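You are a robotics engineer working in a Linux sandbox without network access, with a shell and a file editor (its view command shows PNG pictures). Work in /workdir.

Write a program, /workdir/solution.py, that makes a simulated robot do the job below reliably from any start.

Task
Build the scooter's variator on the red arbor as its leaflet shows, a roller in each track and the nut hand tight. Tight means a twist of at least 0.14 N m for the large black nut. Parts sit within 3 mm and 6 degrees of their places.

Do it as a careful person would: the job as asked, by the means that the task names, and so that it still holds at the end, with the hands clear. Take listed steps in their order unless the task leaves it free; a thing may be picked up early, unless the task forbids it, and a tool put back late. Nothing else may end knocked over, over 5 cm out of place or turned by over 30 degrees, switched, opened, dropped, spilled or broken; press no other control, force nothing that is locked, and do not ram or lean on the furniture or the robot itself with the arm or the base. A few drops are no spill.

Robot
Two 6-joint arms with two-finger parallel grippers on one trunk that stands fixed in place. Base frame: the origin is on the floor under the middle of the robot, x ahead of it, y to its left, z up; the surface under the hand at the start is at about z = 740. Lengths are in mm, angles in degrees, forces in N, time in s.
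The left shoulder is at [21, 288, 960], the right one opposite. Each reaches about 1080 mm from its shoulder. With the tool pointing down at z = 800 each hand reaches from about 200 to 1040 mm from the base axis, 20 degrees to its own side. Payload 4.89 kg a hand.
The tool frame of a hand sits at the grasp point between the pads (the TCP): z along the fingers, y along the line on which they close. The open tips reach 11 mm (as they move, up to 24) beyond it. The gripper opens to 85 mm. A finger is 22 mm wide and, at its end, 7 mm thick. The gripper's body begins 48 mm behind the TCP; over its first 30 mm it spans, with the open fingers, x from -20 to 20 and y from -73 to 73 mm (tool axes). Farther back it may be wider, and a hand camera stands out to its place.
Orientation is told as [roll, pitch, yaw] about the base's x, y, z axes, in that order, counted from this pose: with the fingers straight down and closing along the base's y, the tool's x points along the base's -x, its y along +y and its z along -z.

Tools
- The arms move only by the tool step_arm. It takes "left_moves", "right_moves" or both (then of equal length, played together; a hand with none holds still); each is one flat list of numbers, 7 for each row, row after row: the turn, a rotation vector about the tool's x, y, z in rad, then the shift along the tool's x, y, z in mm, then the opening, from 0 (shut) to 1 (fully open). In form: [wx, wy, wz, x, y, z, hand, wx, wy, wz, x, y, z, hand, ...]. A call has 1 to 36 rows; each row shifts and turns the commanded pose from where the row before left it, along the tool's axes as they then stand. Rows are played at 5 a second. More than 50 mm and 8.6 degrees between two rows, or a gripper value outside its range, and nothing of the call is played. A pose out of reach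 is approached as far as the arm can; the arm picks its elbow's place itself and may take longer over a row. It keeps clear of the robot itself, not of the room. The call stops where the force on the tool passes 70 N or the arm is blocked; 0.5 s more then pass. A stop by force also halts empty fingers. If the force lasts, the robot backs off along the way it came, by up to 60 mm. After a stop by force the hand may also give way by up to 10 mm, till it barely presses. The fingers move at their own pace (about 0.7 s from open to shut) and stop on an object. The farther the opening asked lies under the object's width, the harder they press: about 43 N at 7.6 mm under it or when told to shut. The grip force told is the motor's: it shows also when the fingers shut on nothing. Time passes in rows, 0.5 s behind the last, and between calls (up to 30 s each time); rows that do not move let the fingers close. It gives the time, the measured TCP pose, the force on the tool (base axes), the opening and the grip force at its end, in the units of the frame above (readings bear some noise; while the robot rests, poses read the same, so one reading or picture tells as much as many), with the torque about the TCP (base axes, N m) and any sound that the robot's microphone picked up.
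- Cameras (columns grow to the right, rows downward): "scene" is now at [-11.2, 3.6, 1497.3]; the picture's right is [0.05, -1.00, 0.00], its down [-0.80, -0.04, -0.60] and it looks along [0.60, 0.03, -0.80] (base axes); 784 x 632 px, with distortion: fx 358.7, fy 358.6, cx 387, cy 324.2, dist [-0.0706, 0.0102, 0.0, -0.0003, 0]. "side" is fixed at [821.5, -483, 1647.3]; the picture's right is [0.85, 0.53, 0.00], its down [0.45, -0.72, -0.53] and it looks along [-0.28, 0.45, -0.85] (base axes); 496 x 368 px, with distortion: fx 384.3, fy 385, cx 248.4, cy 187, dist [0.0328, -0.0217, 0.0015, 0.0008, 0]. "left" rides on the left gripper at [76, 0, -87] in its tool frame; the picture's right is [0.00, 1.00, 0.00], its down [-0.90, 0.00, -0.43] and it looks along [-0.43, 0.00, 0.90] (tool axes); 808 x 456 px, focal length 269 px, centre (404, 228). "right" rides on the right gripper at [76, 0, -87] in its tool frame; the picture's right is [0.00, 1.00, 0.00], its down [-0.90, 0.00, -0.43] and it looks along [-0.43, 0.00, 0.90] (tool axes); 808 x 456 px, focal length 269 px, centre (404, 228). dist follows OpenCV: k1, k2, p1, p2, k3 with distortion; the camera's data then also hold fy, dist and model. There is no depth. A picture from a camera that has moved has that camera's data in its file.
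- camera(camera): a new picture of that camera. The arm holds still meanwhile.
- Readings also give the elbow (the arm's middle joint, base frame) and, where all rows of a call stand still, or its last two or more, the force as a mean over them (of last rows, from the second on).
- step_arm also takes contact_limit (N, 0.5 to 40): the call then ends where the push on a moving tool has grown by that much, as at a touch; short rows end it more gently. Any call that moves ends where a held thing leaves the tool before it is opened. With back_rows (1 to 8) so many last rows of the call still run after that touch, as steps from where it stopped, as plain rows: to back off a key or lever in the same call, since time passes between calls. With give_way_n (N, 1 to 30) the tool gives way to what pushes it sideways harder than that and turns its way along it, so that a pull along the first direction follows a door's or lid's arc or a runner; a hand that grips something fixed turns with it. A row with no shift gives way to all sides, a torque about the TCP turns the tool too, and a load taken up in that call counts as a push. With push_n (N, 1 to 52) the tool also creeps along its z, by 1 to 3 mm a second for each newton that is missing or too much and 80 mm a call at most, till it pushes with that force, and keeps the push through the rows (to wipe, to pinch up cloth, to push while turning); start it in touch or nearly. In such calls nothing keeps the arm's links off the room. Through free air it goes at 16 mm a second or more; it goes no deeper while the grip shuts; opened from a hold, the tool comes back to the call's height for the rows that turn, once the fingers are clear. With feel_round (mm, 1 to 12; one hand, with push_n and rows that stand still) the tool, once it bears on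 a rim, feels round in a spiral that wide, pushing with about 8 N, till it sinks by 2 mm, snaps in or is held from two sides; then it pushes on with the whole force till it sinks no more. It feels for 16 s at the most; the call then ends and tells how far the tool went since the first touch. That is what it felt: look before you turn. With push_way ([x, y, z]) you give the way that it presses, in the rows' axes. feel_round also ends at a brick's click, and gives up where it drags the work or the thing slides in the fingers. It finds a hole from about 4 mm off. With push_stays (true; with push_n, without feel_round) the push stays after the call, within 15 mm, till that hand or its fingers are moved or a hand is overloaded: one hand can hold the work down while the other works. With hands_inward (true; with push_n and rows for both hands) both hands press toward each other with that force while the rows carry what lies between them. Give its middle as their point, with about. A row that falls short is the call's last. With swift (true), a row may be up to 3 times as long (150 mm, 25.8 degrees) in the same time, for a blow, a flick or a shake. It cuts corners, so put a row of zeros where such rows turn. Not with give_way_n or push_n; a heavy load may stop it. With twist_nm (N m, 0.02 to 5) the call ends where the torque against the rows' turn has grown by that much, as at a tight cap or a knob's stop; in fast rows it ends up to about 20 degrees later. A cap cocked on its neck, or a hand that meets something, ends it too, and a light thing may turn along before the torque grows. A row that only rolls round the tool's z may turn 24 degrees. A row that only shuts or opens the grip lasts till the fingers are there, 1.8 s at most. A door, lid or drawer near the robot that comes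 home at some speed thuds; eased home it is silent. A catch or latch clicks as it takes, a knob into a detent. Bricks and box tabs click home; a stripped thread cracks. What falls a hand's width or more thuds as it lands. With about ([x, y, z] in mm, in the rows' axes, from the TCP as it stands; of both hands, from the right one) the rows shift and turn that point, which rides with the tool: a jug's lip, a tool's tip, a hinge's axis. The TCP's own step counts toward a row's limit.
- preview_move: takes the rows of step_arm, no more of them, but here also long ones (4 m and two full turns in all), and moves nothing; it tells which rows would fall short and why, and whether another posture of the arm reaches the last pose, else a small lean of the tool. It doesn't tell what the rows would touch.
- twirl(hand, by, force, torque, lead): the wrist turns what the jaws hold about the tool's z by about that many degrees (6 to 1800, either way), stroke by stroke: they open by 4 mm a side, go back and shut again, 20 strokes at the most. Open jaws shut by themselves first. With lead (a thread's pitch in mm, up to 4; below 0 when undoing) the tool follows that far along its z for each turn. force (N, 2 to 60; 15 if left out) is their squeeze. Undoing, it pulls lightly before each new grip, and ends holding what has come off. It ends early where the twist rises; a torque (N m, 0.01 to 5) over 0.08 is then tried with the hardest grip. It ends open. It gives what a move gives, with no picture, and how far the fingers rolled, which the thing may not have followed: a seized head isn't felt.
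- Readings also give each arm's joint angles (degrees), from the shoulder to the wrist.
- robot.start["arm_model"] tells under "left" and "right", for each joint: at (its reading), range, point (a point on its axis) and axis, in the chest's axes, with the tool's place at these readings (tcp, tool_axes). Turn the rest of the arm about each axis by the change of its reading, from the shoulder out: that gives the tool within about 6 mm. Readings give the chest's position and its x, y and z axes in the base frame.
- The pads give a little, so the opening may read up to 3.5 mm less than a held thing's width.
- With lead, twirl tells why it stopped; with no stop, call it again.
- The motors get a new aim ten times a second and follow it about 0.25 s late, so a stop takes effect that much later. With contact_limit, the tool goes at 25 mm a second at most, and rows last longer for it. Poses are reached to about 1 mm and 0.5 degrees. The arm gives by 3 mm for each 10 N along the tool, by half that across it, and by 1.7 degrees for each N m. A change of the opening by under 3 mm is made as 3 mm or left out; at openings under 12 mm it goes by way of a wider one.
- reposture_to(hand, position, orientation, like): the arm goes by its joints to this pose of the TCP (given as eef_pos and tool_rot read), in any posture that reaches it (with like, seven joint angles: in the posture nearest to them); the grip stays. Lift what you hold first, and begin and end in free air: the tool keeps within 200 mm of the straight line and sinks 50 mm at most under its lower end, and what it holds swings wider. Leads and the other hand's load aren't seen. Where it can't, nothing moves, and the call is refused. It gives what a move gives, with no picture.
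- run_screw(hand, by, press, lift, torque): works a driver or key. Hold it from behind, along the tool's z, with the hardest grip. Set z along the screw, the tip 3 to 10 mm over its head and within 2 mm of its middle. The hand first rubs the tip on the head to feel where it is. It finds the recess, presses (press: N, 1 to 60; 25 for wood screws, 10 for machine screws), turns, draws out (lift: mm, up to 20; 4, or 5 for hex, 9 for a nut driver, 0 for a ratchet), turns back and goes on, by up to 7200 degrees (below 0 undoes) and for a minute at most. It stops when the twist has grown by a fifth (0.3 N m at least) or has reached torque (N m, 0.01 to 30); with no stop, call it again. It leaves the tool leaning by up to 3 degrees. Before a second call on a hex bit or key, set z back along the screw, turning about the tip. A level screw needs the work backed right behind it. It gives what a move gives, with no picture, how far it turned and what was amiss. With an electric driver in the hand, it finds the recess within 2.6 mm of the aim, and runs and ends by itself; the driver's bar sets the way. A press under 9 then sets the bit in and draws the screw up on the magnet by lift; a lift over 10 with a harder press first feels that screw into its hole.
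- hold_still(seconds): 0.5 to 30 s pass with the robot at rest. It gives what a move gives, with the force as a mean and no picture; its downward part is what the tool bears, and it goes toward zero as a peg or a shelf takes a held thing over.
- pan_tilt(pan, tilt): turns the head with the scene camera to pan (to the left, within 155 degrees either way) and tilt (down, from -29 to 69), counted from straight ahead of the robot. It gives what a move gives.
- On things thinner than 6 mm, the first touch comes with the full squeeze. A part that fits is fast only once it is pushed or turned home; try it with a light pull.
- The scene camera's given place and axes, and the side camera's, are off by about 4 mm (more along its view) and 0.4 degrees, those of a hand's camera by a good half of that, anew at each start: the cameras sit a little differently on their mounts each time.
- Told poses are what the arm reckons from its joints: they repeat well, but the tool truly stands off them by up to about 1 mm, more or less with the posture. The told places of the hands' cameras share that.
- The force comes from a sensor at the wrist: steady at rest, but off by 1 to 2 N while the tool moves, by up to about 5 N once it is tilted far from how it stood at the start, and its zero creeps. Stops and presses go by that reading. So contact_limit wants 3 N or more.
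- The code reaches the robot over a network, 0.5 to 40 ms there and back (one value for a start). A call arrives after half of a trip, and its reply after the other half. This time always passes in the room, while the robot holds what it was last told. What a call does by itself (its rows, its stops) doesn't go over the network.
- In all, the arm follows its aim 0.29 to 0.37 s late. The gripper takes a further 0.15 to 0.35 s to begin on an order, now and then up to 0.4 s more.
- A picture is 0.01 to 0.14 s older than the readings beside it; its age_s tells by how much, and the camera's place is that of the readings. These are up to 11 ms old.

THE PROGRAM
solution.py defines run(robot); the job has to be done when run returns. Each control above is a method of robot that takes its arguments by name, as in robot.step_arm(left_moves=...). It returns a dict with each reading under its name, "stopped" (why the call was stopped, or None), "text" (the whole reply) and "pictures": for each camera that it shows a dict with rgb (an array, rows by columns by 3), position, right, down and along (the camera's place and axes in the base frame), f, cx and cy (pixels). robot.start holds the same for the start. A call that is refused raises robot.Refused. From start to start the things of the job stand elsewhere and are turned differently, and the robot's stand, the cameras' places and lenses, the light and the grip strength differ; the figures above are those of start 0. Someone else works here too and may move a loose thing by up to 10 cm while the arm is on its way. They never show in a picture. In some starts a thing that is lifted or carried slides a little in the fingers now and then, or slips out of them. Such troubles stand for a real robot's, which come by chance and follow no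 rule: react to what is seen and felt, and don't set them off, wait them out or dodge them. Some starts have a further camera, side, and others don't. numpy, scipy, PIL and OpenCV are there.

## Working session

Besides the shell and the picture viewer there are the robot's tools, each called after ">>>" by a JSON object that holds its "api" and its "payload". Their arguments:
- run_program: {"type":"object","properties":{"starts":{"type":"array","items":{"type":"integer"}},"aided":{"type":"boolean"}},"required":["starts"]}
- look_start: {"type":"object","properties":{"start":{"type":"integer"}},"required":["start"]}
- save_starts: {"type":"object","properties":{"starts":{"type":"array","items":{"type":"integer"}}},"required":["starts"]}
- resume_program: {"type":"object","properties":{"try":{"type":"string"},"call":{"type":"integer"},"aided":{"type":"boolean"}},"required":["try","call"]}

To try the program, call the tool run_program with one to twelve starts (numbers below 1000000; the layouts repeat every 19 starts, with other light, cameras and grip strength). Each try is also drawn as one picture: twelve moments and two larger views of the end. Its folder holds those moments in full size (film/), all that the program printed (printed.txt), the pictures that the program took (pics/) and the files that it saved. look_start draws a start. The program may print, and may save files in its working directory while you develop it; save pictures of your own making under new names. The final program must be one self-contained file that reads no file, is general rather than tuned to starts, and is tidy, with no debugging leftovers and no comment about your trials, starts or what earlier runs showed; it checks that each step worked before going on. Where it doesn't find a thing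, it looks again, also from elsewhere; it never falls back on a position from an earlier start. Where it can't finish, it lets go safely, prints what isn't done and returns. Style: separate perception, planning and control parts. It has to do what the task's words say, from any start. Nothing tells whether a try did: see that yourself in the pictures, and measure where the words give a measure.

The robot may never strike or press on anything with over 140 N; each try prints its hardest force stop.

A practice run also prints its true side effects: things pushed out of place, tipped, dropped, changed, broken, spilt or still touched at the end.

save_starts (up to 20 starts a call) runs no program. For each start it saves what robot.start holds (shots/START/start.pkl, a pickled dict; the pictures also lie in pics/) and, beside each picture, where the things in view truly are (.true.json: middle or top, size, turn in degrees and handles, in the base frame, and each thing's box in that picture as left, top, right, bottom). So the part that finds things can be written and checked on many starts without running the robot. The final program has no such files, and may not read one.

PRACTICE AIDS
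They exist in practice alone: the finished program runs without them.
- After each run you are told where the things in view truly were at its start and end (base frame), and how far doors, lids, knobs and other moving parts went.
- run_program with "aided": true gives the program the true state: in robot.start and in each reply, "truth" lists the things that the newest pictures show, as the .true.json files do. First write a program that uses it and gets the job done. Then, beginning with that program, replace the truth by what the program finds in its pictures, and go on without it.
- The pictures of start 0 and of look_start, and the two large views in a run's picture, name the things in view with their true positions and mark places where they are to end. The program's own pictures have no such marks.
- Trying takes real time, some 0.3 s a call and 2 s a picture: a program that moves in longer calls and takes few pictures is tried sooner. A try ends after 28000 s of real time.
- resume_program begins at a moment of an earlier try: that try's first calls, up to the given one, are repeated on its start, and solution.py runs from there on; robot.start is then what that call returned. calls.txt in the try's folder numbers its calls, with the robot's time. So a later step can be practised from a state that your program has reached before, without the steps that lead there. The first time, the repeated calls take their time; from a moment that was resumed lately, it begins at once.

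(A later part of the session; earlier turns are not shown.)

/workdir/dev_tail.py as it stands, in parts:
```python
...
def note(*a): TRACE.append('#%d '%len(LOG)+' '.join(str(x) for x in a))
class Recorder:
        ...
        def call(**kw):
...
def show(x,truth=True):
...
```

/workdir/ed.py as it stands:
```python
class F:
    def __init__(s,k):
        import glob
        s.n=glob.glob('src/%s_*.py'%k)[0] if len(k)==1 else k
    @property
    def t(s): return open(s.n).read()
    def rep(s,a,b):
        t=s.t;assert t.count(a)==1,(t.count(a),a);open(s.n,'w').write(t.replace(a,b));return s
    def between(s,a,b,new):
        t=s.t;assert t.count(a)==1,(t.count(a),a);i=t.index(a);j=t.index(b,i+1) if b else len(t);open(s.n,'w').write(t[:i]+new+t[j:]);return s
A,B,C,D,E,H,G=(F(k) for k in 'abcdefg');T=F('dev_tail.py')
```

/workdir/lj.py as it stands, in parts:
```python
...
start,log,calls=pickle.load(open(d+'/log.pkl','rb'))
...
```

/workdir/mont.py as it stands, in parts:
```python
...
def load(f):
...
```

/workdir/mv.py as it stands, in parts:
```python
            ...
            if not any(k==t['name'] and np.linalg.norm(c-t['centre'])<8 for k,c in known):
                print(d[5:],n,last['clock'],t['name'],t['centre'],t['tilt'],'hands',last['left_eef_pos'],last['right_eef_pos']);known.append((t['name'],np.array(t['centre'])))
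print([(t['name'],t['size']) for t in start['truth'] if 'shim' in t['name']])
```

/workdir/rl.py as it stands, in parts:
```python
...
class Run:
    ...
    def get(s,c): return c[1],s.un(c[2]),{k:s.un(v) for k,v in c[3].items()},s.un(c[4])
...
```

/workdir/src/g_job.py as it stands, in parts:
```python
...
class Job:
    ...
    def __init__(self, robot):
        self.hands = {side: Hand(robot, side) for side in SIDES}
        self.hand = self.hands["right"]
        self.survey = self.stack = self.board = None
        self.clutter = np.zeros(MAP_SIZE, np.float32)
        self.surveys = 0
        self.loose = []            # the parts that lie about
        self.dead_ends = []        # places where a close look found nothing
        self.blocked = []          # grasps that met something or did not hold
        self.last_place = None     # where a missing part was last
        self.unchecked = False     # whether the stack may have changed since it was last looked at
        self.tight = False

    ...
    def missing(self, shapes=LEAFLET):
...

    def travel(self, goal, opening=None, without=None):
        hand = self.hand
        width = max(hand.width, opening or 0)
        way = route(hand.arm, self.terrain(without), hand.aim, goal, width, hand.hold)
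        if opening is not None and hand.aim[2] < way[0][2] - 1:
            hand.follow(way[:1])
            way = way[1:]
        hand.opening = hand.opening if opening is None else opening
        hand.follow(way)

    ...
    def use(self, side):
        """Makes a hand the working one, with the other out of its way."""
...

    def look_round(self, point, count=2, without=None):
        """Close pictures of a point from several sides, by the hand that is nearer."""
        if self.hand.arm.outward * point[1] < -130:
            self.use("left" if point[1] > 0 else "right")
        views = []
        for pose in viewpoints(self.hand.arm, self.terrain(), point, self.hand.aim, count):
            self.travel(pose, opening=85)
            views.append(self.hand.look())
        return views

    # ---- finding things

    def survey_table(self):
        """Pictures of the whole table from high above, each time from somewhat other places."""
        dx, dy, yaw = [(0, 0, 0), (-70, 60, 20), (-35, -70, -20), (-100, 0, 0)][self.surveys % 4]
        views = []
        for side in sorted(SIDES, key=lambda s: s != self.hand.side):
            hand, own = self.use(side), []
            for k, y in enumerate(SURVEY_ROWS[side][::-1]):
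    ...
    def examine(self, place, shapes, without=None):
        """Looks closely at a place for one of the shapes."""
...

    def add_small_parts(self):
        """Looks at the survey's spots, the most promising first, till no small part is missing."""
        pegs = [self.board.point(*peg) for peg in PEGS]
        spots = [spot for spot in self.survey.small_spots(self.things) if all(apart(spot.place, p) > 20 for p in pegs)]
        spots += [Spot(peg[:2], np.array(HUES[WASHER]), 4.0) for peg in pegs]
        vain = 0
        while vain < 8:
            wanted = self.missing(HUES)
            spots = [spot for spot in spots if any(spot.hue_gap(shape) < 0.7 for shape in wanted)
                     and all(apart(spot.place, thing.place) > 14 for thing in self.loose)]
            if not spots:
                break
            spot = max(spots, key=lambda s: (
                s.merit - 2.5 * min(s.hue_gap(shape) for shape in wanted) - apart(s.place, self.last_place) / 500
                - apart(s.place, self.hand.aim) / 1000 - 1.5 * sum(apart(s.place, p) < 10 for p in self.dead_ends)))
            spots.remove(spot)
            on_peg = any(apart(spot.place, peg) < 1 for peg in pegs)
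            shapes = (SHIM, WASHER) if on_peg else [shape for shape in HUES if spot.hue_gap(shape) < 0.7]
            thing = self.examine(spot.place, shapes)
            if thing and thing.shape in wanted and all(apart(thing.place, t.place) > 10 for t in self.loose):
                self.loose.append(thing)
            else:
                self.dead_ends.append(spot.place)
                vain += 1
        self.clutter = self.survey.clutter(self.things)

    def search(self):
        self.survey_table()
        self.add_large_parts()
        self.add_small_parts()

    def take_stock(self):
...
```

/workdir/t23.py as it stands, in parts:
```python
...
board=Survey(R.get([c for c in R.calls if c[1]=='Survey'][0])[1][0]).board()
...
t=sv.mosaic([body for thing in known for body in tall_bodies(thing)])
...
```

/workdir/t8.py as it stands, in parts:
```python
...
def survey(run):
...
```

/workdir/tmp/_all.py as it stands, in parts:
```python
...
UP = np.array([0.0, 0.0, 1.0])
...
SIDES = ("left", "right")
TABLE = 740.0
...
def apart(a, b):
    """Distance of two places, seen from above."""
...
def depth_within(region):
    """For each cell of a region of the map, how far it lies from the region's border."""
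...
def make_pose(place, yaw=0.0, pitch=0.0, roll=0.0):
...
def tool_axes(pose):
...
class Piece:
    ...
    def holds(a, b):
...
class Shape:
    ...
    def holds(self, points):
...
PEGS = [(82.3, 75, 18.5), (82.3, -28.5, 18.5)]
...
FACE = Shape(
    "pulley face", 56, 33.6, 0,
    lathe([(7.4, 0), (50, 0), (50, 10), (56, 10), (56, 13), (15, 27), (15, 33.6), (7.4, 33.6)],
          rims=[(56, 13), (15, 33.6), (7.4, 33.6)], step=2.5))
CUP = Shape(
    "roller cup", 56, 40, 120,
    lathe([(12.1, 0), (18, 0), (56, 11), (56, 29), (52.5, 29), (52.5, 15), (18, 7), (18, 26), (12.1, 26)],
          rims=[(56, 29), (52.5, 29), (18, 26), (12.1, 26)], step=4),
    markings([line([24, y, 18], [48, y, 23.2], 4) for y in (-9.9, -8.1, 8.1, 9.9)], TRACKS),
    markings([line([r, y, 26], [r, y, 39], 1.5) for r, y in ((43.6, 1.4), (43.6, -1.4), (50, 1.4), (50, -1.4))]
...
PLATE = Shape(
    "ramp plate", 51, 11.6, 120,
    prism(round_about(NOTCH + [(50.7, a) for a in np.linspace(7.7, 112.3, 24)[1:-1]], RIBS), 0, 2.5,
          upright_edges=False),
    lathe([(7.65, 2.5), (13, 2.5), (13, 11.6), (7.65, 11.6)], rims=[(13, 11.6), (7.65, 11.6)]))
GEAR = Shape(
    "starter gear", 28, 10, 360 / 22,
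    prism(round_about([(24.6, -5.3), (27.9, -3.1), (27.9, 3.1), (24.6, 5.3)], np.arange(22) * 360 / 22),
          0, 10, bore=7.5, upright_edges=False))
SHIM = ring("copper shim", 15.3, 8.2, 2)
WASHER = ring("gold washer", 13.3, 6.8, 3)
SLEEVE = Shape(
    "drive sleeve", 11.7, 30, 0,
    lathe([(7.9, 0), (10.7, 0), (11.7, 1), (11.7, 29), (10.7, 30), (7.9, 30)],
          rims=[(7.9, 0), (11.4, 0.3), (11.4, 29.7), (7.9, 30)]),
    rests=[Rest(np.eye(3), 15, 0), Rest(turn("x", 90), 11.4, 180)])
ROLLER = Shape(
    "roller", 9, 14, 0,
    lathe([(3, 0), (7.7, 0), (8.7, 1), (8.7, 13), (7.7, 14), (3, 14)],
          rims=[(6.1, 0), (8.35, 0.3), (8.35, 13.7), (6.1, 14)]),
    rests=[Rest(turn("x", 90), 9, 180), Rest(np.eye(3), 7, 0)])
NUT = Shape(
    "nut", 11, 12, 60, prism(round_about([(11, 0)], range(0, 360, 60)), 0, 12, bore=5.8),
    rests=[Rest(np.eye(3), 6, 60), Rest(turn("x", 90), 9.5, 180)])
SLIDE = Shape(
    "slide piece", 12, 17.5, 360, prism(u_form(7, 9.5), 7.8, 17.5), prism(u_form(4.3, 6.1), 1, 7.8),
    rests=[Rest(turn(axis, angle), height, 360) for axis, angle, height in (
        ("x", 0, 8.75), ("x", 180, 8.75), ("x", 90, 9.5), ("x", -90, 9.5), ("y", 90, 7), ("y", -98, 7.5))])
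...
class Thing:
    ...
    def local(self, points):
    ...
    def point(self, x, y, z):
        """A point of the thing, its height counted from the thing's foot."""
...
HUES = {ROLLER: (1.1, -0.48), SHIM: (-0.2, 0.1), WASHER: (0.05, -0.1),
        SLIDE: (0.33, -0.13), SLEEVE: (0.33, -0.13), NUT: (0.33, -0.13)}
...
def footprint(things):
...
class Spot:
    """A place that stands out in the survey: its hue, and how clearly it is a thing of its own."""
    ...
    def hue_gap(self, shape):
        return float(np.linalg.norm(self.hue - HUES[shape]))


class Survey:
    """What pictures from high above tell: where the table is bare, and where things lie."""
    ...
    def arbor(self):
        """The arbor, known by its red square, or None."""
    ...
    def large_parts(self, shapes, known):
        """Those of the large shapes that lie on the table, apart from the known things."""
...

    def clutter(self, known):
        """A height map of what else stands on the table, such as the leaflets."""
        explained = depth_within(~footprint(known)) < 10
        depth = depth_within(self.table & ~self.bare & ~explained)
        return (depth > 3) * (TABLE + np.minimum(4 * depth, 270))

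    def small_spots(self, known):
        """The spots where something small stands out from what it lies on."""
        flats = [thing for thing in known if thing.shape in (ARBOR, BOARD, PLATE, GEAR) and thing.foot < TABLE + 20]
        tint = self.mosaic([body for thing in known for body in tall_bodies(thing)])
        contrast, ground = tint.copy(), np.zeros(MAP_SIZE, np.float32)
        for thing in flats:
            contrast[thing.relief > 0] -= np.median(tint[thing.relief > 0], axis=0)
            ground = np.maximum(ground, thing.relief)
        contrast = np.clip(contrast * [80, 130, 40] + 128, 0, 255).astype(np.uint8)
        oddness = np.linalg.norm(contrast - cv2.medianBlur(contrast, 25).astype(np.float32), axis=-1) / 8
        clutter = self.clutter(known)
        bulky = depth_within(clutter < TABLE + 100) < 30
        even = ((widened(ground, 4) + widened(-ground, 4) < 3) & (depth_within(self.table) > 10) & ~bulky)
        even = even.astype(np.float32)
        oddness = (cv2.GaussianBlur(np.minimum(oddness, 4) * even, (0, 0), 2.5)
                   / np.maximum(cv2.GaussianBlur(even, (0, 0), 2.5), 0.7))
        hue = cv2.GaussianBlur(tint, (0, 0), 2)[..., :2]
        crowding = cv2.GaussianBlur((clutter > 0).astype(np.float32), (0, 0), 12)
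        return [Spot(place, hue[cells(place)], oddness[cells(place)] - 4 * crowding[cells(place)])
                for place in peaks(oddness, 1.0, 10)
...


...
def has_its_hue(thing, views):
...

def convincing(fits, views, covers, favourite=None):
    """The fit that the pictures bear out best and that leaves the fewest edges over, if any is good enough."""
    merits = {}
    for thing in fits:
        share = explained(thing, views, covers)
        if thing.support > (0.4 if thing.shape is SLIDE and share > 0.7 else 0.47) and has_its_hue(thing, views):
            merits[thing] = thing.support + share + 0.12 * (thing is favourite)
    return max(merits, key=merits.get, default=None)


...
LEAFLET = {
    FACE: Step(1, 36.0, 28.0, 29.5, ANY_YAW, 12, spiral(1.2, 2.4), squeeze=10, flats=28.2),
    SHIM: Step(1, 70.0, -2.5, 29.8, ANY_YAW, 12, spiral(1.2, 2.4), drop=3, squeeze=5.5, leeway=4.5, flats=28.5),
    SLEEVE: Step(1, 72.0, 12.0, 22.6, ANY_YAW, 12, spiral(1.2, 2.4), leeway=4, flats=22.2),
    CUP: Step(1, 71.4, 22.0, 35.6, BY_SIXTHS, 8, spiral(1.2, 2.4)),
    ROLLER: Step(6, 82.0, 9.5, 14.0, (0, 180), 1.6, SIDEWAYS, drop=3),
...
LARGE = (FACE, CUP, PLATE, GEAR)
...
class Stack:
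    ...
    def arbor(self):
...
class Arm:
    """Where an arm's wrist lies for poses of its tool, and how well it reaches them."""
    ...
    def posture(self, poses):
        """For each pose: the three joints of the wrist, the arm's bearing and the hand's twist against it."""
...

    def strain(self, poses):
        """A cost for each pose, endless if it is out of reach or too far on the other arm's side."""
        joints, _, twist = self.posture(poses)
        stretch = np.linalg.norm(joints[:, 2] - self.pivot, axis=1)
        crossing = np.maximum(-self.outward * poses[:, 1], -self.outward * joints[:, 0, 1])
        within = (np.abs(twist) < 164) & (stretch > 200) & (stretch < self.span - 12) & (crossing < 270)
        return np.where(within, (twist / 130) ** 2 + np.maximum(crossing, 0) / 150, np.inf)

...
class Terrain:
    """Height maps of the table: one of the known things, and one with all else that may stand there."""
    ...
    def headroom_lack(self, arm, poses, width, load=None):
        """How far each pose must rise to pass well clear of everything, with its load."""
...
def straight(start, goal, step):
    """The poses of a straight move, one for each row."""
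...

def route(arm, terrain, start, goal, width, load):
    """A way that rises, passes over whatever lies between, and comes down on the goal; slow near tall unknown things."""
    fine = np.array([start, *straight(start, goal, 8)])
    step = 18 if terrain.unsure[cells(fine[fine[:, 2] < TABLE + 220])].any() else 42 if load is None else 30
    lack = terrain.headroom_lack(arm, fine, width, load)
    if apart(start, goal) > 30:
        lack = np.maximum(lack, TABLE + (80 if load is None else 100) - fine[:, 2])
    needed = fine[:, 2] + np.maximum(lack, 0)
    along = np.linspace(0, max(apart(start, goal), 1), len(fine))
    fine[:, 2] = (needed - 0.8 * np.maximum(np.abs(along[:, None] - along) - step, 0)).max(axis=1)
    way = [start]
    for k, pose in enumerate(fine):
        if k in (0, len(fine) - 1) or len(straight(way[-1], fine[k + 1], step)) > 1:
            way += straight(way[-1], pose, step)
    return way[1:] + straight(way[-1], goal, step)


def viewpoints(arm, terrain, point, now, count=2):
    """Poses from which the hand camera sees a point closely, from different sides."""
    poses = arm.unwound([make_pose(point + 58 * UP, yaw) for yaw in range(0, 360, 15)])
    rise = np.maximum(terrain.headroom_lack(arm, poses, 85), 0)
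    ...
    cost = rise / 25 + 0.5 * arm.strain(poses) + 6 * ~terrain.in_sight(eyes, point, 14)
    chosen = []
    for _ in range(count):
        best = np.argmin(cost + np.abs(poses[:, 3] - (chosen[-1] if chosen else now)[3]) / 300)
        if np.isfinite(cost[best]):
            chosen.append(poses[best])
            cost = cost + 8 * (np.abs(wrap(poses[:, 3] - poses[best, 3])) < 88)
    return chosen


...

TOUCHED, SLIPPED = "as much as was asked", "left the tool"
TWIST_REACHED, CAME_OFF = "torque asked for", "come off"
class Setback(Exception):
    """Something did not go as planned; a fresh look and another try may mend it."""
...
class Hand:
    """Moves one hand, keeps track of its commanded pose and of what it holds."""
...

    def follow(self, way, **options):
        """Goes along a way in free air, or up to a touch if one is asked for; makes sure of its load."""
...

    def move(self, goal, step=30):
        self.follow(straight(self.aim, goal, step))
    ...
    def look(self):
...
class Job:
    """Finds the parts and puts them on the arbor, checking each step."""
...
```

```bash
cd /workdir
python3 - <<'E'
from ed import *
# clutter beyond the table's outline, standing rollers, fits inside solid things
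D.between('    def clutter(self, known):','    def small_spots','''    def clutter(self, known):
        """A height map of what else stands on the table, such as the leaflets, which may hide its border."""
        explained = depth_within(~footprint(known)) < 10
        unknown = ~self.bare & ~explained
        beside_bulk = depth_within(depth_within(self.table & unknown) < 25) < 150
        depth = depth_within(unknown & (self.table | beside_bulk))
        return (depth > 3) * (TABLE + np.minimum(4 * depth, 270))

''')
D.rep('''        return float(np.linalg.norm(self.hue - HUES[shape]))
''','''        """How unlike a shape's hue this one is; a roller on its end looks as grey as the steel parts."""
        gap = float(np.linalg.norm(self.hue - HUES[shape]))
        return min(gap, self.hue_gap(NUT) + 0.25) if shape is ROLLER else gap
''')
D.rep('''def convincing(fits, views, covers, favourite=None):''','''def sunk_in(thing, other):
    return other.shape.holds(other.local(thing.edges + 2.5 * UP)).mean() > 0.3


def convincing(fits, views, covers, favourite=None):''')
D.rep('''        if thing.support > (0.4 if thing.shape is SLIDE and share > 0.7 else 0.47) and has_its_hue(thing, views):
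''','''        if (thing.support > (0.4 if thing.shape is SLIDE and share > 0.7 else 0.47) and has_its_hue(thing, views)
                and not any(sunk_in(thing, other) for other in covers)):
''')
E.rep('''    def strain(self, poses):
        """A cost for each pose, endless if it is out of reach or too far on the other arm's side."""
        joints, _, twist = self.posture(poses)
        stretch = np.linalg.norm(joints[:, 2] - self.pivot, axis=1)
        crossing = np.maximum(-self.outward * poses[:, 1], -self.outward * joints[:, 0, 1])
        within = (np.abs(twist) < 164) & (stretch > 200) & (stretch < self.span - 12) & (crossing < 270)
''','''    def reaches(self, poses):
        stretch = np.linalg.norm(self.posture(poses)[0][:, 2] - self.pivot, axis=1)
        return (stretch > 200) & (stretch < self.span - 12)

    def strain(self, poses):
        """A cost for each pose, endless if it is out of reach or too far on the other arm's side."""
        joints, _, twist = self.posture(poses)
        crossing = np.maximum(-self.outward * poses[:, 1], -self.outward * joints[:, 0, 1])
        within = (np.abs(twist) < 164) & self.reaches(poses) & (crossing < 270)
''')
E.rep('''def route(arm, terrain, start, goal, width, load):
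    """A way that rises,''','''def hop(arm, terrain, start, goal, width, load):
    """A way that rises,''')
E.rep('''def viewpoints(arm, terrain, point, now, count=2):
    """Poses from which the hand camera sees a point closely, from different sides."""
''','''def route(arm, terrain, start, goal, width, load):
    """The way to a goal: over what lies between or, if that is tall, round it on the robot's side."""
    def effort(way):
        poses = np.array([start, *way])
        return np.linalg.norm(np.diff(poses[:, :3], axis=0), axis=1).sum() + 500 * (~arm.reaches(poses)).sum()

    ways = [hop(arm, terrain, start, goal, width, load)]
    if max(pose[2] for pose in ways[0]) > max(start[2], goal[2], TABLE + 170) + 10 or effort(ways[0]) > 1000:
        for x in (780, 700, 620):
            corners = np.array([make_pose([min(p[0], x), p[1], max(p[2], TABLE + 100)], *p[3:]) for p in (start, goal)])
            corners[:, 2] += np.maximum(terrain.headroom_lack(arm, corners, width, load), 0)
            ways.append([pose for a, b in zip([start, *corners], [*corners, goal])
                         for pose in hop(arm, terrain, a, b, width, load)])
    return min(ways, key=effort)


def viewpoints(arm, terrain, point, now, count=2):
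    """Poses from which the hand camera sees a point closely, from different sides, and their mean cost."""
''')
E.rep('''    chosen = []
    for _ in range(count):
        best = np.argmin(cost + np.abs(poses[:, 3] - (chosen[-1] if chosen else now)[3]) / 300)
''','''    chosen, total = [], 0.0
    for _ in range(count):
        best = np.argmin(cost + np.abs(poses[:, 3] - (chosen[-1] if chosen else now)[3]) / 300)
        total += min(cost[best], 30)
''')
E.rep('''    return chosen
''','''    return chosen, total / count
''')
G.between('    def look_round(self','    # ---- finding things','''    def look_round(self, point, count=2):
        """Close pictures of a point from several sides, by the working hand unless the other sees it better."""
        terrain, views = self.terrain(), []
        plans = {side: viewpoints(hand.arm, terrain, point, hand.aim, count) for side, hand in self.hands.items()}
        hand = self.use(min(SIDES, key=lambda side: plans[side][1] + 0.6 * (side != self.hand.side)))
        for pose in plans[hand.side][0]:
            self.travel(pose, opening=85)
            views.append(hand.look())
        return views

''')
G.between('    def add_small_parts(self):','    def search(self):','''    def add_small_parts(self, patience=8):
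        """Looks at the survey's spots, the most promising first, till no small part is missing."""
        pegs = [self.board.point(*peg) for peg in PEGS]
        spots = self.survey.small_spots(self.things)
        if self.missing((SHIM, WASHER)):
            spots = [spot for spot in spots if all(apart(spot.place, peg) > 20 for peg in pegs)]
            spots += [Spot(peg[:2], np.array(HUES[WASHER]), 4.0) for peg in pegs]
        while patience and (wanted := self.missing(HUES)):
            spot = max((s for s in spots if any(s.hue_gap(shape) < 0.7 for shape in wanted)),
                       key=lambda s: self.promise(s, wanted), default=None)
            if spot is None:
                break
            spots.remove(spot)
            self.dead_ends.append(spot.place)
            on_peg = any(apart(spot.place, peg) < 1 for peg in pegs)
            thing = self.examine(spot.place, (SHIM, WASHER) if on_peg else [s for s in HUES if spot.hue_gap(s) < 0.7])
            if thing and thing.shape in wanted and all(apart(thing.place, t.place) > 10 for t in self.loose):
                self.dead_ends.pop()
                self.loose.append(thing)
                spots = [s for s in spots if apart(s.place, thing.place) > 14]
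            else:
                patience -= 1
        if not self.missing(HUES):
            self.dead_ends += [s.place for s in spots if all(apart(s.place, p) > 12 for p in self.dead_ends)]
        self.clutter = self.survey.clutter(self.things)

    def promise(self, spot, wanted):
        return (spot.merit - 2.5 * min(spot.hue_gap(shape) for shape in wanted)
                - apart(spot.place, self.last_place) / 500 - apart(spot.place, self.hand.aim) / 1000
                - 1.5 * sum(apart(spot.place, place) < 12 for place in self.dead_ends))

''')
G.rep('''            self.add_small_parts()
            if self.missing():''','''            self.add_small_parts(patience=4)
            if self.missing():''')
G.rep("# places where a close look found nothing","# spots that have proved to be no part")
G.rep('''    def travel(self, goal, opening=None, without=None):''','''    def travel(self, goal, opening=None):''')
G.rep("route(hand.arm, self.terrain(without), hand.aim","route(hand.arm, self.terrain(), hand.aim")
H.between('    def follow(self','    def move(self','''    def settle_aim(self):
        """Takes over where the tool has come to be, as far as that is beyond its usual play."""
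        miss, play = self.pose - self.aim, np.array([0.9, 0.9, 0.9, 0.45, 0.45, 0.45])
        self.aim = self.aim + miss - np.clip(miss, -play, play)

    def follow(self, way, **options):
        """Goes along a way in free air, or up to a touch if one is asked for; makes sure of its load."""
        trail = [self.aim]
        for first in range(0, len(way), 36):
            trail += way[first:first + 36]
            stop = self.play(way[first:first + 36], **options)
            strayed = np.abs(self.pose - self.aim).max() > 8
            if not options:
                self.settle_aim()
            if self.hold and (SLIPPED in stop or not self.grips):
                name = self.hold.shape.name
                self.play([self.aim] * 3)
                self.hold = self.hold if self.grips else None
                raise Setback(f"the {name} has slipped")
            if TOUCHED in stop:
                return
            if stop or strayed:
                self.back_off(trail)
                raise Setback(f"the {self.side} arm did not get there")

    def back_off(self, trail):
        """Goes a few rows back the way it came."""
        reached = int(np.argmin(np.linalg.norm(np.array(trail) - self.aim, axis=1)))
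        back = [self.aim, *trail[max(reached - 5, 0):max(reached, 1)][::-1]]
        self.play([pose for a, b in zip(back, back[1:]) for pose in straight(a, b, 20)][:36])
        self.settle_aim()

''')
E
grep -n "look_round\|travel(" src/g_job.py | grep without; python3 t23.py 024_start15 820 | tail -40 | head -30
```

```text
[594.   0.] [ 0.23 -0.11] 3.2
[498. 198.] [ 0.34 -0.11] 3.1
[ 496. -256.] [ 0.29 -0.09] 3.0
[ 474. -106.] [ 0.23 -0.06] 2.6
[ 734. -386.] [-0.29  0.15] 2.4
[ 624. -322.] [ 0.33 -0.35] 2.4
[ 736. -324.] [-0.28  0.15] 2.4
[ 624. -384.] [ 0.14 -0.23] 2.1
[ 564. -380.] [ 0.24 -0.32] 2.0
[ 566. -318.] [ 0.11 -0.21] 1.9
[ 572. -576.] [ 0.21 -0.09] 1.9
[ 604. -536.] [ 0.05 -0.01] 1.6
[ 624. -506.] [ 0.17 -0.05] 1.6
[1034. -122.] [-0.06  0.02] 1.4
[ 666. -500.] [ 0.04 -0.01] 1.2
[ 540. -468.] [-0.15  0.07] 1.2
[ 846. -468.] [ 0.17 -0.05] 1.1
[ 676. -384.] [-0.04  0.05] 1.1
[ 676. -324.] [0.04 0.02] 1.1
[ 768. -140.] [-0.17  0.01] 1.0
[ 650. -476.] [ 0.36 -0.11] 1.0
[ 576. -548.] [ 0.37 -0.11] 1.0
[ 664. -374.] [-0.03  0.02] 0.9
[ 750. -440.] [ 0.06 -0.01] 0.7
[ 640. -444.] [-0.06  0.02] 0.6
[ 692. -444.] [ 0.28 -0.08] 0.6
[ 710. -440.] [ 0.13 -0.03] 0.6
[1026. -454.] [-0.11  0.04] 0.4
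[848. 312.] [ 0.09 -0.03] 0.4
[ 834. -102.] [ 0.08 -0.02] 0.3
```

View /workdir/tmp/b.png

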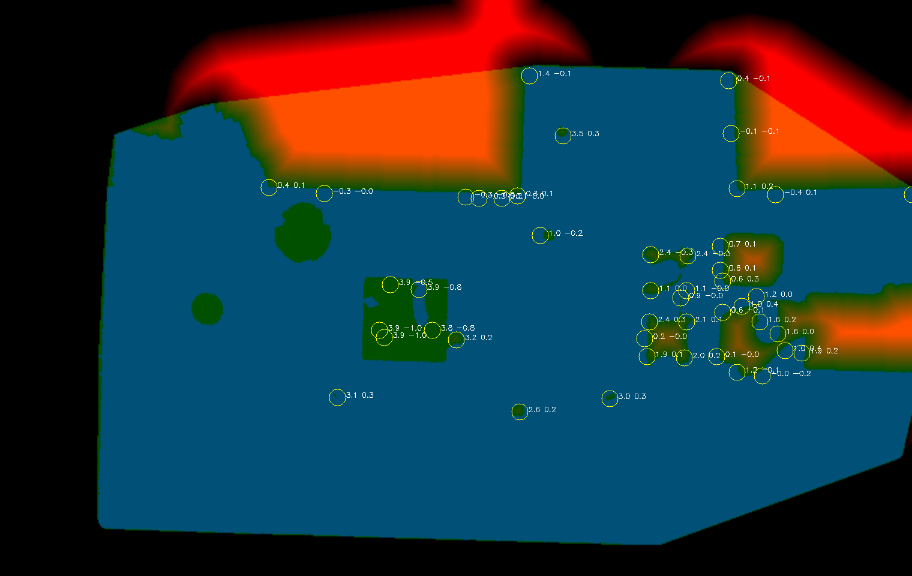

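```bash
cd /workdir; cat > x_drop.py <<'E'

# ---- development only: lets parts fall on purpose
import random
DROP={'plan':None,'armed':False}
KINDS={FACE:.3,SHIM:0,SLEEVE:.4,CUP:.3,ROLLER:.22,PLATE:.5,SLIDE:.4,GEAR:.6,WASHER:.6,NUT:.7}
_put_in=Job.put_in
def put_in(self):
    if DROP['plan'] is None:
        DROP['rng']=random.Random(str(self.hand.robot.start['left_eef_pos'])+SALT);DROP['plan']={}
    s=self.hand.hold.shape
    if DROP['plan'].get(s,0)<min(2,LEAFLET[s].count) and DROP['rng'].random()<KINDS[s]:
        DROP['plan'][s]=DROP['plan'].get(s,0)+1;DROP['armed']=True
    return _put_in(self)
Job.put_in=put_in
_play=Hand.play
def play(self,way,**o):
    if not DROP['armed']: return _play(self,way,**o)
    DROP['armed']=False
    k=DROP['rng'].randrange(0,max(len(way)-1,1));way=(list(way)+[way[-1]]*3)[:min(k+4,36)];rows=[]
    for i,(a,b) in enumerate(zip([self.aim,*way],way)):
        axes=tool_axes(a)
        rows+=[*Rotation.from_matrix(axes.T@tool_axes(b)).as_rotvec(),*((b-a)[:3]@axes),(self.opening if i<k else self.held_width+4)/85]
    self.reply=self.robot.step_arm(**{self.side+'_moves':[float(v) for v in rows]});self.aim=way[-1]
    self.opening,op=self.held_width+4,self.opening;_play(self,[self.aim]*2);self.opening=op
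    note('DROP',self.hold.shape.name,k,show(self.pose));print('drop',self.hold.shape.name.split()[-1],end='; ')
    return 'left the tool'
Hand.play=play
SALT='a'
E
cat mk.sh; ./mk.sh a-g dev_tail.py x_drop.py
cat > t24.py <<'E'
from rl import *
R=Run('024_start14')
sv=Survey(R.call(40,'Survey')[1][0]);known=[sv.arbor(),sv.board()];known+=sv.large_parts(LARGE,known)
T=Terrain(known,sv.clutter(known));arm=Arm(R.start,'right')
t0=time.time()
w=route(arm,T,make_pose([812,72,823],-15),make_pose([916,-162,806],-30),85,None);print(time.time()-t0,len(w));print(np.array(w)[::3,:4].round())
for side in SIDES: print(viewpoints(Arm(R.start,side),T,np.array([824,76,748.]),make_pose([812,72,823],-15)))
E
python3 t24.py
```

```text
#!/bin/bash
# usage: mk.sh "abc" file...  -> solution.py
m=$1; shift
cat $(ls src/[$m]_*.py) "$@" > solution.py
0.02099609375 33
[[ 812.   72.  832.  -15.]
 [ 780.   72.  840.  -15.]
 [ 780.   56.  840.  -16.]
 [ 780.   10.  840.  -19.]
 [ 780.  -37.  840.  -22.]
 [ 780.  -84.  840.  -25.]
 [ 780. -131.  840.  -28.]
 [ 780. -162.  840.  -30.]
 [ 810. -162.  836.  -30.]
 [ 856. -162.  825.  -30.]
 [ 901. -162.  820.  -30.]]
([array([ 8.24000000e+02,  7.60000000e+01,  8.06000000e+02, -3.55271368e-15,
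        0.00000000e+00,  0.00000000e+00]), array([ 824. ,   76. ,  930.8, -120. ,    0. ,    0. ])], np.float64(2.6623153662371584))
([], 30.0)
```

>>> {"api": "run_program", "payload": {"starts": [15,2,5,13,18,19,20,22], "aided": true}}

```text
start 15: the program ran to its end; ended at 341 s after 217 calls; force stops 3, the hardest at 107 N; side effects: none; picture: runs/025_start15/film.png
truly, at the start (base frame, mm): vaned pulley face middle [612.0, 269.0, 757.0], turned -108.0 degrees; ribbed roller cup middle [455.0, 387.0, 760.0], turned 101.0 degrees; notched ramp plate middle [772.0, 257.0, 746.0], turned -86.0 degrees; starter gear middle [643.0, 412.0, 745.0], turned -167.0 degrees; wide copper shim middle [758.0, -50.0, 760.0], turned -88.0 degrees; steel drive sleeve middle [742.0, 133.0, 755.0], turned 46.0 degrees; gold washer middle [762.0, -153.0, 760.0], turned -88.0 degrees; blue roller weight middle [581.0, -61.0, 759.0], turned 2.0 degrees; blue roller weight middle [583.0, -131.0, 759.0], turned 2.0 degrees; blue roller weight middle [585.0, -201.0, 759.0], turned 2.0 degrees; blue roller weight middle [631.0, -59.0, 759.0], turned 2.0 degrees; blue roller weight middle [633.0, -129.0, 759.0], turned 2.0 degrees; blue roller weight middle [635.0, -199.0, 759.0], turned 2.0 degrees; cream slide piece middle [658.0, 123.0, 759.0], turned -145.0 degrees; cream slide piece middle [496.0, -256.0, 749.0], turned -162.0 degrees; cream slide piece middle [932.0, -178.0, 749.0], turned -38.0 degrees
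truly, at the end (base frame, mm): vaned pulley face middle [718.0, 155.0, 759.0], turned -167.0 degrees; ribbed roller cup middle [455.0, 387.0, 760.0], turned 101.0 degrees; notched ramp plate middle [772.0, 257.0, 746.0], turned -86.0 degrees; starter gear middle [643.0, 412.0, 745.0], turned -167.0 degrees; wide copper shim middle [758.0, -50.0, 760.0], turned -88.0 degrees; steel drive sleeve middle [748.0, 100.0, 755.0], turned 18.0 degrees; gold washer middle [762.0, -153.0, 760.0], turned -88.0 degrees; blue roller weight middle [581.0, -61.0, 759.0], turned 2.0 degrees; blue roller weight middle [583.0, -131.0, 759.0], turned 2.0 degrees; blue roller weight middle [585.0, -201.0, 759.0], turned 2.0 degrees; blue roller weight middle [631.0, -59.0, 759.0], turned 2.0 degrees; blue roller weight middle [633.0, -129.0, 759.0], turned 2.0 degrees; blue roller weight middle [635.0, -199.0, 759.0], turned 2.0 degrees; cream slide piece middle [499.0, 198.0, 749.0], turned -16.0 degrees; cream slide piece middle [496.0, -256.0, 749.0], turned -162.0 degrees; cream slide piece middle [932.0, -178.0, 749.0], turned -38.0 degrees
drop face; Stopped: the left arm did not get there
While clearing up: the left arm did not get there
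Not done: pulley face, copper shim, drive sleeve, roller cup, roller, ramp plate, slide piece, starter gear, gold washer, nut, tightening the nut
calls 217 real 411 cpu 40 {'ste': 309, 'cam': 42} setbacks 10

start 2: the program ran to its end; ended at 787 s after 553 calls; force stops 0; side effects: none; picture: runs/025_start2/film.png
truly, at the start (base frame, mm): vaned pulley face middle [573.0, 158.0, 757.0], turned 119.0 degrees; ribbed roller cup middle [522.0, 398.0, 760.0], turned 88.0 degrees; notched ramp plate middle [755.0, 126.0, 746.0], turned 3.0 degrees; starter gear middle [696.0, 293.0, 745.0], turned -3.0 degrees; wide copper shim middle [733.0, -165.0, 760.0], turned -92.0 degrees; steel drive sleeve middle [845.0, -287.0, 755.0], turned 44.0 degrees; gold washer middle [729.0, -268.0, 760.0], turned -92.0 degrees; blue roller weight middle [555.0, -162.0, 759.0], turned -2.0 degrees; blue roller weight middle [552.0, -232.0, 759.0], turned -2.0 degrees; blue roller weight middle [549.0, -302.0, 759.0], turned -2.0 degrees; blue roller weight middle [605.0, -164.0, 759.0], turned -2.0 degrees; blue roller weight middle [602.0, -234.0, 759.0], turned -2.0 degrees; blue roller weight middle [599.0, -304.0, 759.0], turned -2.0 degrees; cream slide piece middle [398.0, -102.0, 749.0], turned 160.0 degrees; cream slide piece middle [520.0, -67.0, 749.0], turned 117.0 degrees; cream slide piece middle [621.0, -339.0, 759.0], turned -75.0 degrees
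truly, at the end (base frame, mm): vaned pulley face middle [609.0, 109.0, 765.0], turned 83.0 degrees; ribbed roller cup middle [522.0, 398.0, 760.0], turned 88.0 degrees; notched ramp plate middle [755.0, 126.0, 746.0], turned 3.0 degrees; starter gear middle [696.0, 293.0, 745.0], turned -3.0 degrees; wide copper shim middle [733.0, -165.0, 760.0], turned -92.0 degrees; steel drive sleeve middle [845.0, -287.0, 755.0], turned 44.0 degrees; gold washer middle [729.0, -268.0, 760.0], turned -92.0 degrees; blue roller weight middle [555.0, -162.0, 759.0], turned -2.0 degrees; blue roller weight middle [552.0, -232.0, 759.0], turned -2.0 degrees; blue roller weight middle [549.0, -302.0, 759.0], turned -2.0 degrees; blue roller weight middle [605.0, -164.0, 759.0], turned -2.0 degrees; blue roller weight middle [602.0, -234.0, 759.0], turned -2.0 degrees; blue roller weight middle [599.0, -304.0, 759.0], turned -2.0 degrees; cream slide piece middle [398.0, -102.0, 749.0], turned 160.0 degrees; cream slide piece middle [520.0, -67.0, 749.0], turned 117.0 degrees; cream slide piece middle [621.0, -339.0, 759.0], turned -75.0 degrees
drop face; Stopped: no pulley face was found
Not done: pulley face, copper shim, drive sleeve, roller cup, roller, ramp plate, slide piece, starter gear, gold washer, nut, tightening the nut
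calls 553 real 891 cpu 93 {'ste': 665, 'cam': 113} setbacks 6

start 5: the program ran to its end; ended at 1957 s after 1218 calls; force stops 0; side effects: none; picture: runs/025_start5/film.png
truly, at the start (base frame, mm): vaned pulley face middle [520.0, 131.0, 757.0], turned -91.0 degrees; ribbed roller cup middle [669.0, 312.0, 760.0], turned 69.0 degrees; notched ramp plate middle [682.0, 165.0, 746.0], turned 170.0 degrees; starter gear middle [848.0, 300.0, 745.0], turned 83.0 degrees; wide copper shim middle [733.0, -165.0, 760.0], turned -93.0 degrees; steel drive sleeve middle [614.0, 18.0, 765.0], turned 45.0 degrees; gold washer middle [728.0, -268.0, 760.0], turned -93.0 degrees; blue roller weight middle [555.0, -162.0, 759.0], turned -3.0 degrees; blue roller weight middle [552.0, -232.0, 759.0], turned -3.0 degrees; blue roller weight middle [549.0, -302.0, 759.0], turned -3.0 degrees; blue roller weight middle [605.0, -165.0, 759.0], turned -3.0 degrees; blue roller weight middle [602.0, -234.0, 759.0], turned -3.0 degrees; blue roller weight middle [599.0, -304.0, 759.0], turned -3.0 degrees; cream slide piece middle [487.0, -53.0, 749.0], turned -92.0 degrees; cream slide piece middle [807.0, -270.0, 749.0], turned 88.0 degrees; cream slide piece middle [605.0, -32.0, 759.0], turned -114.0 degrees
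truly, at the end (base frame, mm): vaned pulley face middle [635.0, -10.0, 793.0], turned -92.0 degrees; ribbed roller cup middle [635.0, -10.0, 831.0], turned 23.0 degrees; notched ramp plate middle [635.0, -11.0, 847.0], turned 144.0 degrees; starter gear middle [635.0, -11.0, 858.0], turned 56.0 degrees; wide copper shim middle [635.0, -11.0, 811.0], turned -85.0 degrees; steel drive sleeve middle [635.0, -10.0, 826.0], turned -8.0 degrees; gold washer middle [669.0, -89.0, 747.0], turned -163.0 degrees; blue roller weight middle [661.0, 2.0, 831.0], turned 23.0 degrees; blue roller weight middle [638.0, 19.0, 831.0], turned 83.0 degrees; blue roller weight middle [611.0, 6.0, 831.0], turned 144.0 degrees; blue roller weight middle [608.0, -22.0, 831.0], turned -156.0 degrees; blue roller weight middle [658.0, -28.0, 831.0], turned 143.0 degrees; blue roller weight middle [631.0, -39.0, 831.0], turned -97.0 degrees; cream slide piece middle [660.0, 24.0, 846.0], turned 54.0 degrees; cream slide piece middle [652.0, -50.0, 846.0], turned -66.0 degrees; cream slide piece middle [592.0, -6.0, 846.0], turned 174.0 degrees
drop sleeve; drop roller; drop roller; drop piece; drop washer; Stopped: there is no way to take the gold washer
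Not done: gold washer, nut, tightening the nut
calls 1218 real 2296 cpu 193 {'ste': 1888, 'cam': 191} setbacks 15

start 13: the program ran to its end; ended at 732 s after 492 calls; force stops 0; side effects: none; picture: runs/025_start13/film.png
truly, at the start (base frame, mm): vaned pulley face middle [571.0, 137.0, 757.0], turned -179.0 degrees; ribbed roller cup middle [549.0, 324.0, 760.0], turned -120.0 degrees; notched ramp plate middle [753.0, -2.0, 746.0], turned -173.0 degrees; starter gear middle [712.0, 212.0, 745.0], turned -75.0 degrees; wide copper shim middle [764.0, -189.0, 760.0], turned -86.0 degrees; steel drive sleeve middle [533.0, -93.0, 751.0], turned -86.0 degrees; gold washer middle [771.0, -292.0, 760.0], turned -86.0 degrees; blue roller weight middle [587.0, -206.0, 759.0], turned 4.0 degrees; blue roller weight middle [592.0, -276.0, 759.0], turned 4.0 degrees; blue roller weight middle [597.0, -346.0, 759.0], turned 4.0 degrees; blue roller weight middle [637.0, -203.0, 759.0], turned 4.0 degrees; blue roller weight middle [642.0, -272.0, 759.0], turned 4.0 degrees; blue roller weight middle [647.0, -342.0, 759.0], turned 4.0 degrees; cream slide piece middle [603.0, -230.0, 759.0], turned 4.0 degrees; cream slide piece middle [864.0, -313.0, 749.0], turned 111.0 degrees; cream slide piece middle [529.0, -380.0, 749.0], turned 156.0 degrees
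truly, at the end (base frame, mm): vaned pulley face middle [626.0, -37.0, 793.0], turned 176.0 degrees; ribbed roller cup middle [627.0, -38.0, 831.0], turned 160.0 degrees; notched ramp plate middle [753.0, -2.0, 746.0], turned -173.0 degrees; starter gear middle [712.0, 212.0, 745.0], turned -75.0 degrees; wide copper shim middle [627.0, -38.0, 811.0], turned -88.0 degrees; steel drive sleeve middle [627.0, -38.0, 827.0], turned -89.0 degrees; gold washer middle [771.0, -292.0, 760.0], turned -86.0 degrees; blue roller weight middle [587.0, -206.0, 759.0], turned 4.0 degrees; blue roller weight middle [592.0, -276.0, 759.0], turned 4.0 degrees; blue roller weight middle [597.0, -346.0, 759.0], turned 4.0 degrees; blue roller weight middle [613.0, -75.0, 832.0], turned 179.0 degrees; blue roller weight middle [642.0, -272.0, 759.0], turned 4.0 degrees; blue roller weight middle [647.0, -342.0, 759.0], turned 4.0 degrees; cream slide piece middle [603.0, -230.0, 759.0], turned 4.0 degrees; cream slide piece middle [864.0, -313.0, 749.0], turned 111.0 degrees; cream slide piece middle [529.0, -380.0, 749.0], turned 156.0 degrees
drop roller; Stopped: there is no way to take the roller
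Not done: roller, ramp plate, slide piece, starter gear, gold washer, nut, tightening the nut
calls 492 real 880 cpu 67 {'ste': 704, 'cam': 94} setbacks 15

start 18: the program ran to its end; ended at 3614 s after 2072 calls; force stops 0; side effects: none; picture: runs/025_start18/film.png
truly, at the start (base frame, mm): vaned pulley face middle [663.0, 195.0, 757.0], turned 95.0 degrees; ribbed roller cup middle [605.0, 459.0, 760.0], turned -89.0 degrees; notched ramp plate middle [775.0, 422.0, 746.0], turned -2.0 degrees; starter gear middle [454.0, 268.0, 745.0], turned 17.0 degrees; wide copper shim middle [794.0, -83.0, 760.0], turned -85.0 degrees; steel drive sleeve middle [804.0, 1.0, 755.0], turned 51.0 degrees; gold washer middle [802.0, -186.0, 760.0], turned -85.0 degrees; blue roller weight middle [617.0, -102.0, 759.0], turned 5.0 degrees; blue roller weight middle [623.0, -172.0, 759.0], turned 5.0 degrees; blue roller weight middle [628.0, -242.0, 759.0], turned 5.0 degrees; blue roller weight middle [667.0, -98.0, 759.0], turned 5.0 degrees; blue roller weight middle [673.0, -168.0, 759.0], turned 5.0 degrees; blue roller weight middle [678.0, -238.0, 759.0], turned 5.0 degrees; cream slide piece middle [824.0, 77.0, 749.0], turned 14.0 degrees; cream slide piece middle [806.0, -145.0, 759.0], turned -62.0 degrees; cream slide piece middle [572.0, -253.0, 749.0], turned 104.0 degrees
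truly, at the end (base frame, mm): vaned pulley face middle [662.0, 60.0, 793.0], turned 107.0 degrees; ribbed roller cup middle [662.0, 62.0, 831.0], turned -75.0 degrees; notched ramp plate middle [775.0, 422.0, 746.0], turned 2.0 degrees; starter gear middle [454.0, 268.0, 745.0], turned 17.0 degrees; wide copper shim middle [663.0, 61.0, 811.0], turned -83.0 degrees; steel drive sleeve middle [663.0, 61.0, 827.0], turned 60.0 degrees; gold washer middle [802.0, -186.0, 760.0], turned -85.0 degrees; blue roller weight middle [654.0, 90.0, 831.0], turned 105.0 degrees; blue roller weight middle [690.0, 54.0, 831.0], turned -15.0 degrees; blue roller weight middle [634.0, 69.0, 831.0], turned 165.0 degrees; blue roller weight middle [642.0, 41.0, 831.0], turned -135.0 degrees; blue roller weight middle [670.0, 34.0, 831.0], turned -75.0 degrees; blue roller weight middle [683.0, 82.0, 831.0], turned 45.0 degrees; cream slide piece middle [672.0, 19.0, 836.0], turned -75.0 degrees; cream slide piece middle [809.0, 22.0, 749.0], turned 116.0 degrees; cream slide piece middle [469.0, -11.0, 747.0], turned -145.0 degrees
drop face; drop sleeve; drop roller; drop roller; drop plate; drop piece; Stopped: the slide piece could not be set ready
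Not done: slide piece, starter gear, gold washer, nut, tightening the nut
calls 2072 real 4419 cpu 663 {'ste': 3428, 'cam': 303} setbacks 16

start 19: the program ran to its end; ended at 2332 s after 1324 calls; force stops 0; side effects: none; picture: runs/025_start19/film.png
truly, at the start (base frame, mm): vaned pulley face middle [429.0, 74.0, 757.0], turned -81.0 degrees; ribbed roller cup middle [426.0, 348.0, 760.0], turned 135.0 degrees; notched ramp plate middle [696.0, 192.0, 746.0], turned 163.0 degrees; starter gear middle [843.0, 303.0, 745.0], turned 98.0 degrees; wide copper shim middle [719.0, -186.0, 760.0], turned -94.0 degrees; steel drive sleeve middle [719.0, -81.0, 755.0], turned 23.0 degrees; gold washer middle [711.0, -289.0, 760.0], turned -94.0 degrees; blue roller weight middle [542.0, -177.0, 759.0], turned -4.0 degrees; blue roller weight middle [536.0, -247.0, 759.0], turned -4.0 degrees; blue roller weight middle [531.0, -317.0, 759.0], turned -4.0 degrees; blue roller weight middle [592.0, -181.0, 759.0], turned -4.0 degrees; blue roller weight middle [586.0, -251.0, 759.0], turned -4.0 degrees; blue roller weight middle [581.0, -321.0, 759.0], turned -4.0 degrees; cream slide piece middle [584.0, 117.0, 749.0], turned 85.0 degrees; cream slide piece middle [671.0, -226.0, 759.0], turned -50.0 degrees; cream slide piece middle [699.0, 6.0, 749.0], turned 27.0 degrees
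truly, at the end (base frame, mm): vaned pulley face middle [591.0, -8.0, 793.0], turned -82.0 degrees; ribbed roller cup middle [590.0, -9.0, 831.0], turned 156.0 degrees; notched ramp plate middle [696.0, 192.0, 746.0], turned 163.0 degrees; starter gear middle [843.0, 303.0, 745.0], turned 98.0 degrees; wide copper shim middle [591.0, -9.0, 811.0], turned -50.0 degrees; steel drive sleeve middle [591.0, -8.0, 827.0], turned 12.0 degrees; gold washer middle [711.0, -289.0, 760.0], turned -94.0 degrees; blue roller weight middle [564.0, 4.0, 831.0], turned -24.0 degrees; blue roller weight middle [566.0, -25.0, 831.0], turned -144.0 degrees; blue roller weight middle [616.0, -20.0, 831.0], turned -24.0 degrees; blue roller weight middle [551.0, 3.0, 757.0], turned 43.0 degrees; blue roller weight middle [593.0, -37.0, 831.0], turned -84.0 degrees; blue roller weight middle [613.0, 9.0, 831.0], turned 36.0 degrees; cream slide piece middle [584.0, 117.0, 749.0], turned 85.0 degrees; cream slide piece middle [671.0, -226.0, 759.0], turned -50.0 degrees; cream slide piece middle [744.0, 23.0, 749.0], turned -68.0 degrees
drop cup; drop roller; drop roller; Stopped: no roller was found
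Not done: roller, ramp plate, slide piece, starter gear, gold washer, nut, tightening the nut
calls 1324 real 2689 cpu 343 {'ste': 2108, 'cam': 215} setbacks 6

start 20: the program ran to its end; ended at 1035 s after 627 calls; force stops 0; side effects: none; picture: runs/025_start20/film.png
truly, at the start (base frame, mm): vaned pulley face middle [519.0, 95.0, 757.0], turned 141.0 degrees; ribbed roller cup middle [579.0, 277.0, 760.0], turned 85.0 degrees; notched ramp plate middle [736.0, 134.0, 746.0], turned 85.0 degrees; starter gear middle [790.0, 310.0, 745.0], turned 46.0 degrees; wide copper shim middle [753.0, -231.0, 760.0], turned -90.0 degrees; steel drive sleeve middle [726.0, -125.0, 755.0], turned -52.0 degrees; gold washer middle [754.0, -334.0, 760.0], turned -90.0 degrees; blue roller weight middle [575.0, -238.0, 759.0], turned 0.0 degrees; blue roller weight middle [576.0, -308.0, 759.0], turned 0.0 degrees; blue roller weight middle [576.0, -378.0, 759.0], turned 0.0 degrees; blue roller weight middle [625.0, -237.0, 759.0], turned 0.0 degrees; blue roller weight middle [626.0, -307.0, 759.0], turned 0.0 degrees; blue roller weight middle [626.0, -377.0, 759.0], turned 0.0 degrees; cream slide piece middle [773.0, -39.0, 749.0], turned -3.0 degrees; cream slide piece middle [843.0, -331.0, 749.0], turned 145.0 degrees; cream slide piece middle [400.0, -243.0, 749.0], turned -91.0 degrees
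truly, at the end (base frame, mm): 
drop roller; drop roller; Stopped: there is no way to take the roller
Not done: roller, ramp plate, slide piece, starter gear, gold washer, nut, tightening the nut
calls 627 real 1262 cpu 104 {'ste': 1016, 'cam': 120} setbacks 14

start 22: the program ran to its end; ended at 3484 s after 2182 calls; force stops 0; side effects: none; picture: runs/025_start22/film.png
truly, at the start (base frame, mm): vaned pulley face middle [453.0, 45.0, 757.0], turned -160.0 degrees; ribbed roller cup middle [391.0, 201.0, 760.0], turned -57.0 degrees; notched ramp plate middle [746.0, -79.0, 746.0], turned -86.0 degrees; starter gear middle [671.0, 382.0, 745.0], turned 24.0 degrees; wide copper shim middle [757.0, -200.0, 760.0], turned -81.0 degrees; steel drive sleeve middle [819.0, -407.0, 751.0], turned 4.0 degrees; gold washer middle [773.0, -302.0, 760.0], turned -81.0 degrees; blue roller weight middle [582.0, -233.0, 759.0], turned 9.0 degrees; blue roller weight middle [593.0, -302.0, 759.0], turned 9.0 degrees; blue roller weight middle [604.0, -371.0, 759.0], turned 9.0 degrees; blue roller weight middle [632.0, -225.0, 759.0], turned 9.0 degrees; blue roller weight middle [643.0, -294.0, 759.0], turned 9.0 degrees; blue roller weight middle [654.0, -363.0, 759.0], turned 9.0 degrees; cream slide piece middle [770.0, -367.0, 759.0], turned 116.0 degrees; cream slide piece middle [459.0, -318.0, 749.0], turned -38.0 degrees; cream slide piece middle [469.0, -193.0, 749.0], turned -78.0 degrees
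truly, at the end (base frame, mm): vaned pulley face middle [600.0, -45.0, 793.0], turned -176.0 degrees; ribbed roller cup middle [599.0, -45.0, 831.0], turned -87.0 degrees; notched ramp plate middle [600.0, -46.0, 847.0], turned -86.0 degrees; starter gear middle [671.0, 382.0, 745.0], turned 24.0 degrees; wide copper shim middle [600.0, -45.0, 811.0], turned -90.0 degrees; steel drive sleeve middle [599.0, -46.0, 826.0], turned 128.0 degrees; gold washer middle [773.0, -302.0, 760.0], turned -81.0 degrees; blue roller weight middle [574.0, -61.0, 831.0], turned -147.0 degrees; blue roller weight middle [573.0, -33.0, 831.0], turned 153.0 degrees; blue roller weight middle [597.0, -17.0, 831.0], turned 93.0 degrees; blue roller weight middle [623.0, -30.0, 831.0], turned 33.0 degrees; blue roller weight middle [625.0, -58.0, 831.0], turned -27.0 degrees; blue roller weight middle [601.0, -74.0, 831.0], turned -87.0 degrees; cream slide piece middle [738.0, -322.0, 759.0], turned 109.0 degrees; cream slide piece middle [619.0, -7.0, 846.0], turned 63.0 degrees; cream slide piece middle [716.0, 113.0, 749.0], turned 80.0 degrees
drop sleeve; drop cup; drop piece; drop piece; Stopped: the slide piece could not be set ready
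Not done: slide piece, starter gear, gold washer, nut, tightening the nut
calls 2182 real 4254 cpu 363 {'ste': 3573, 'cam': 300} setbacks 15
```

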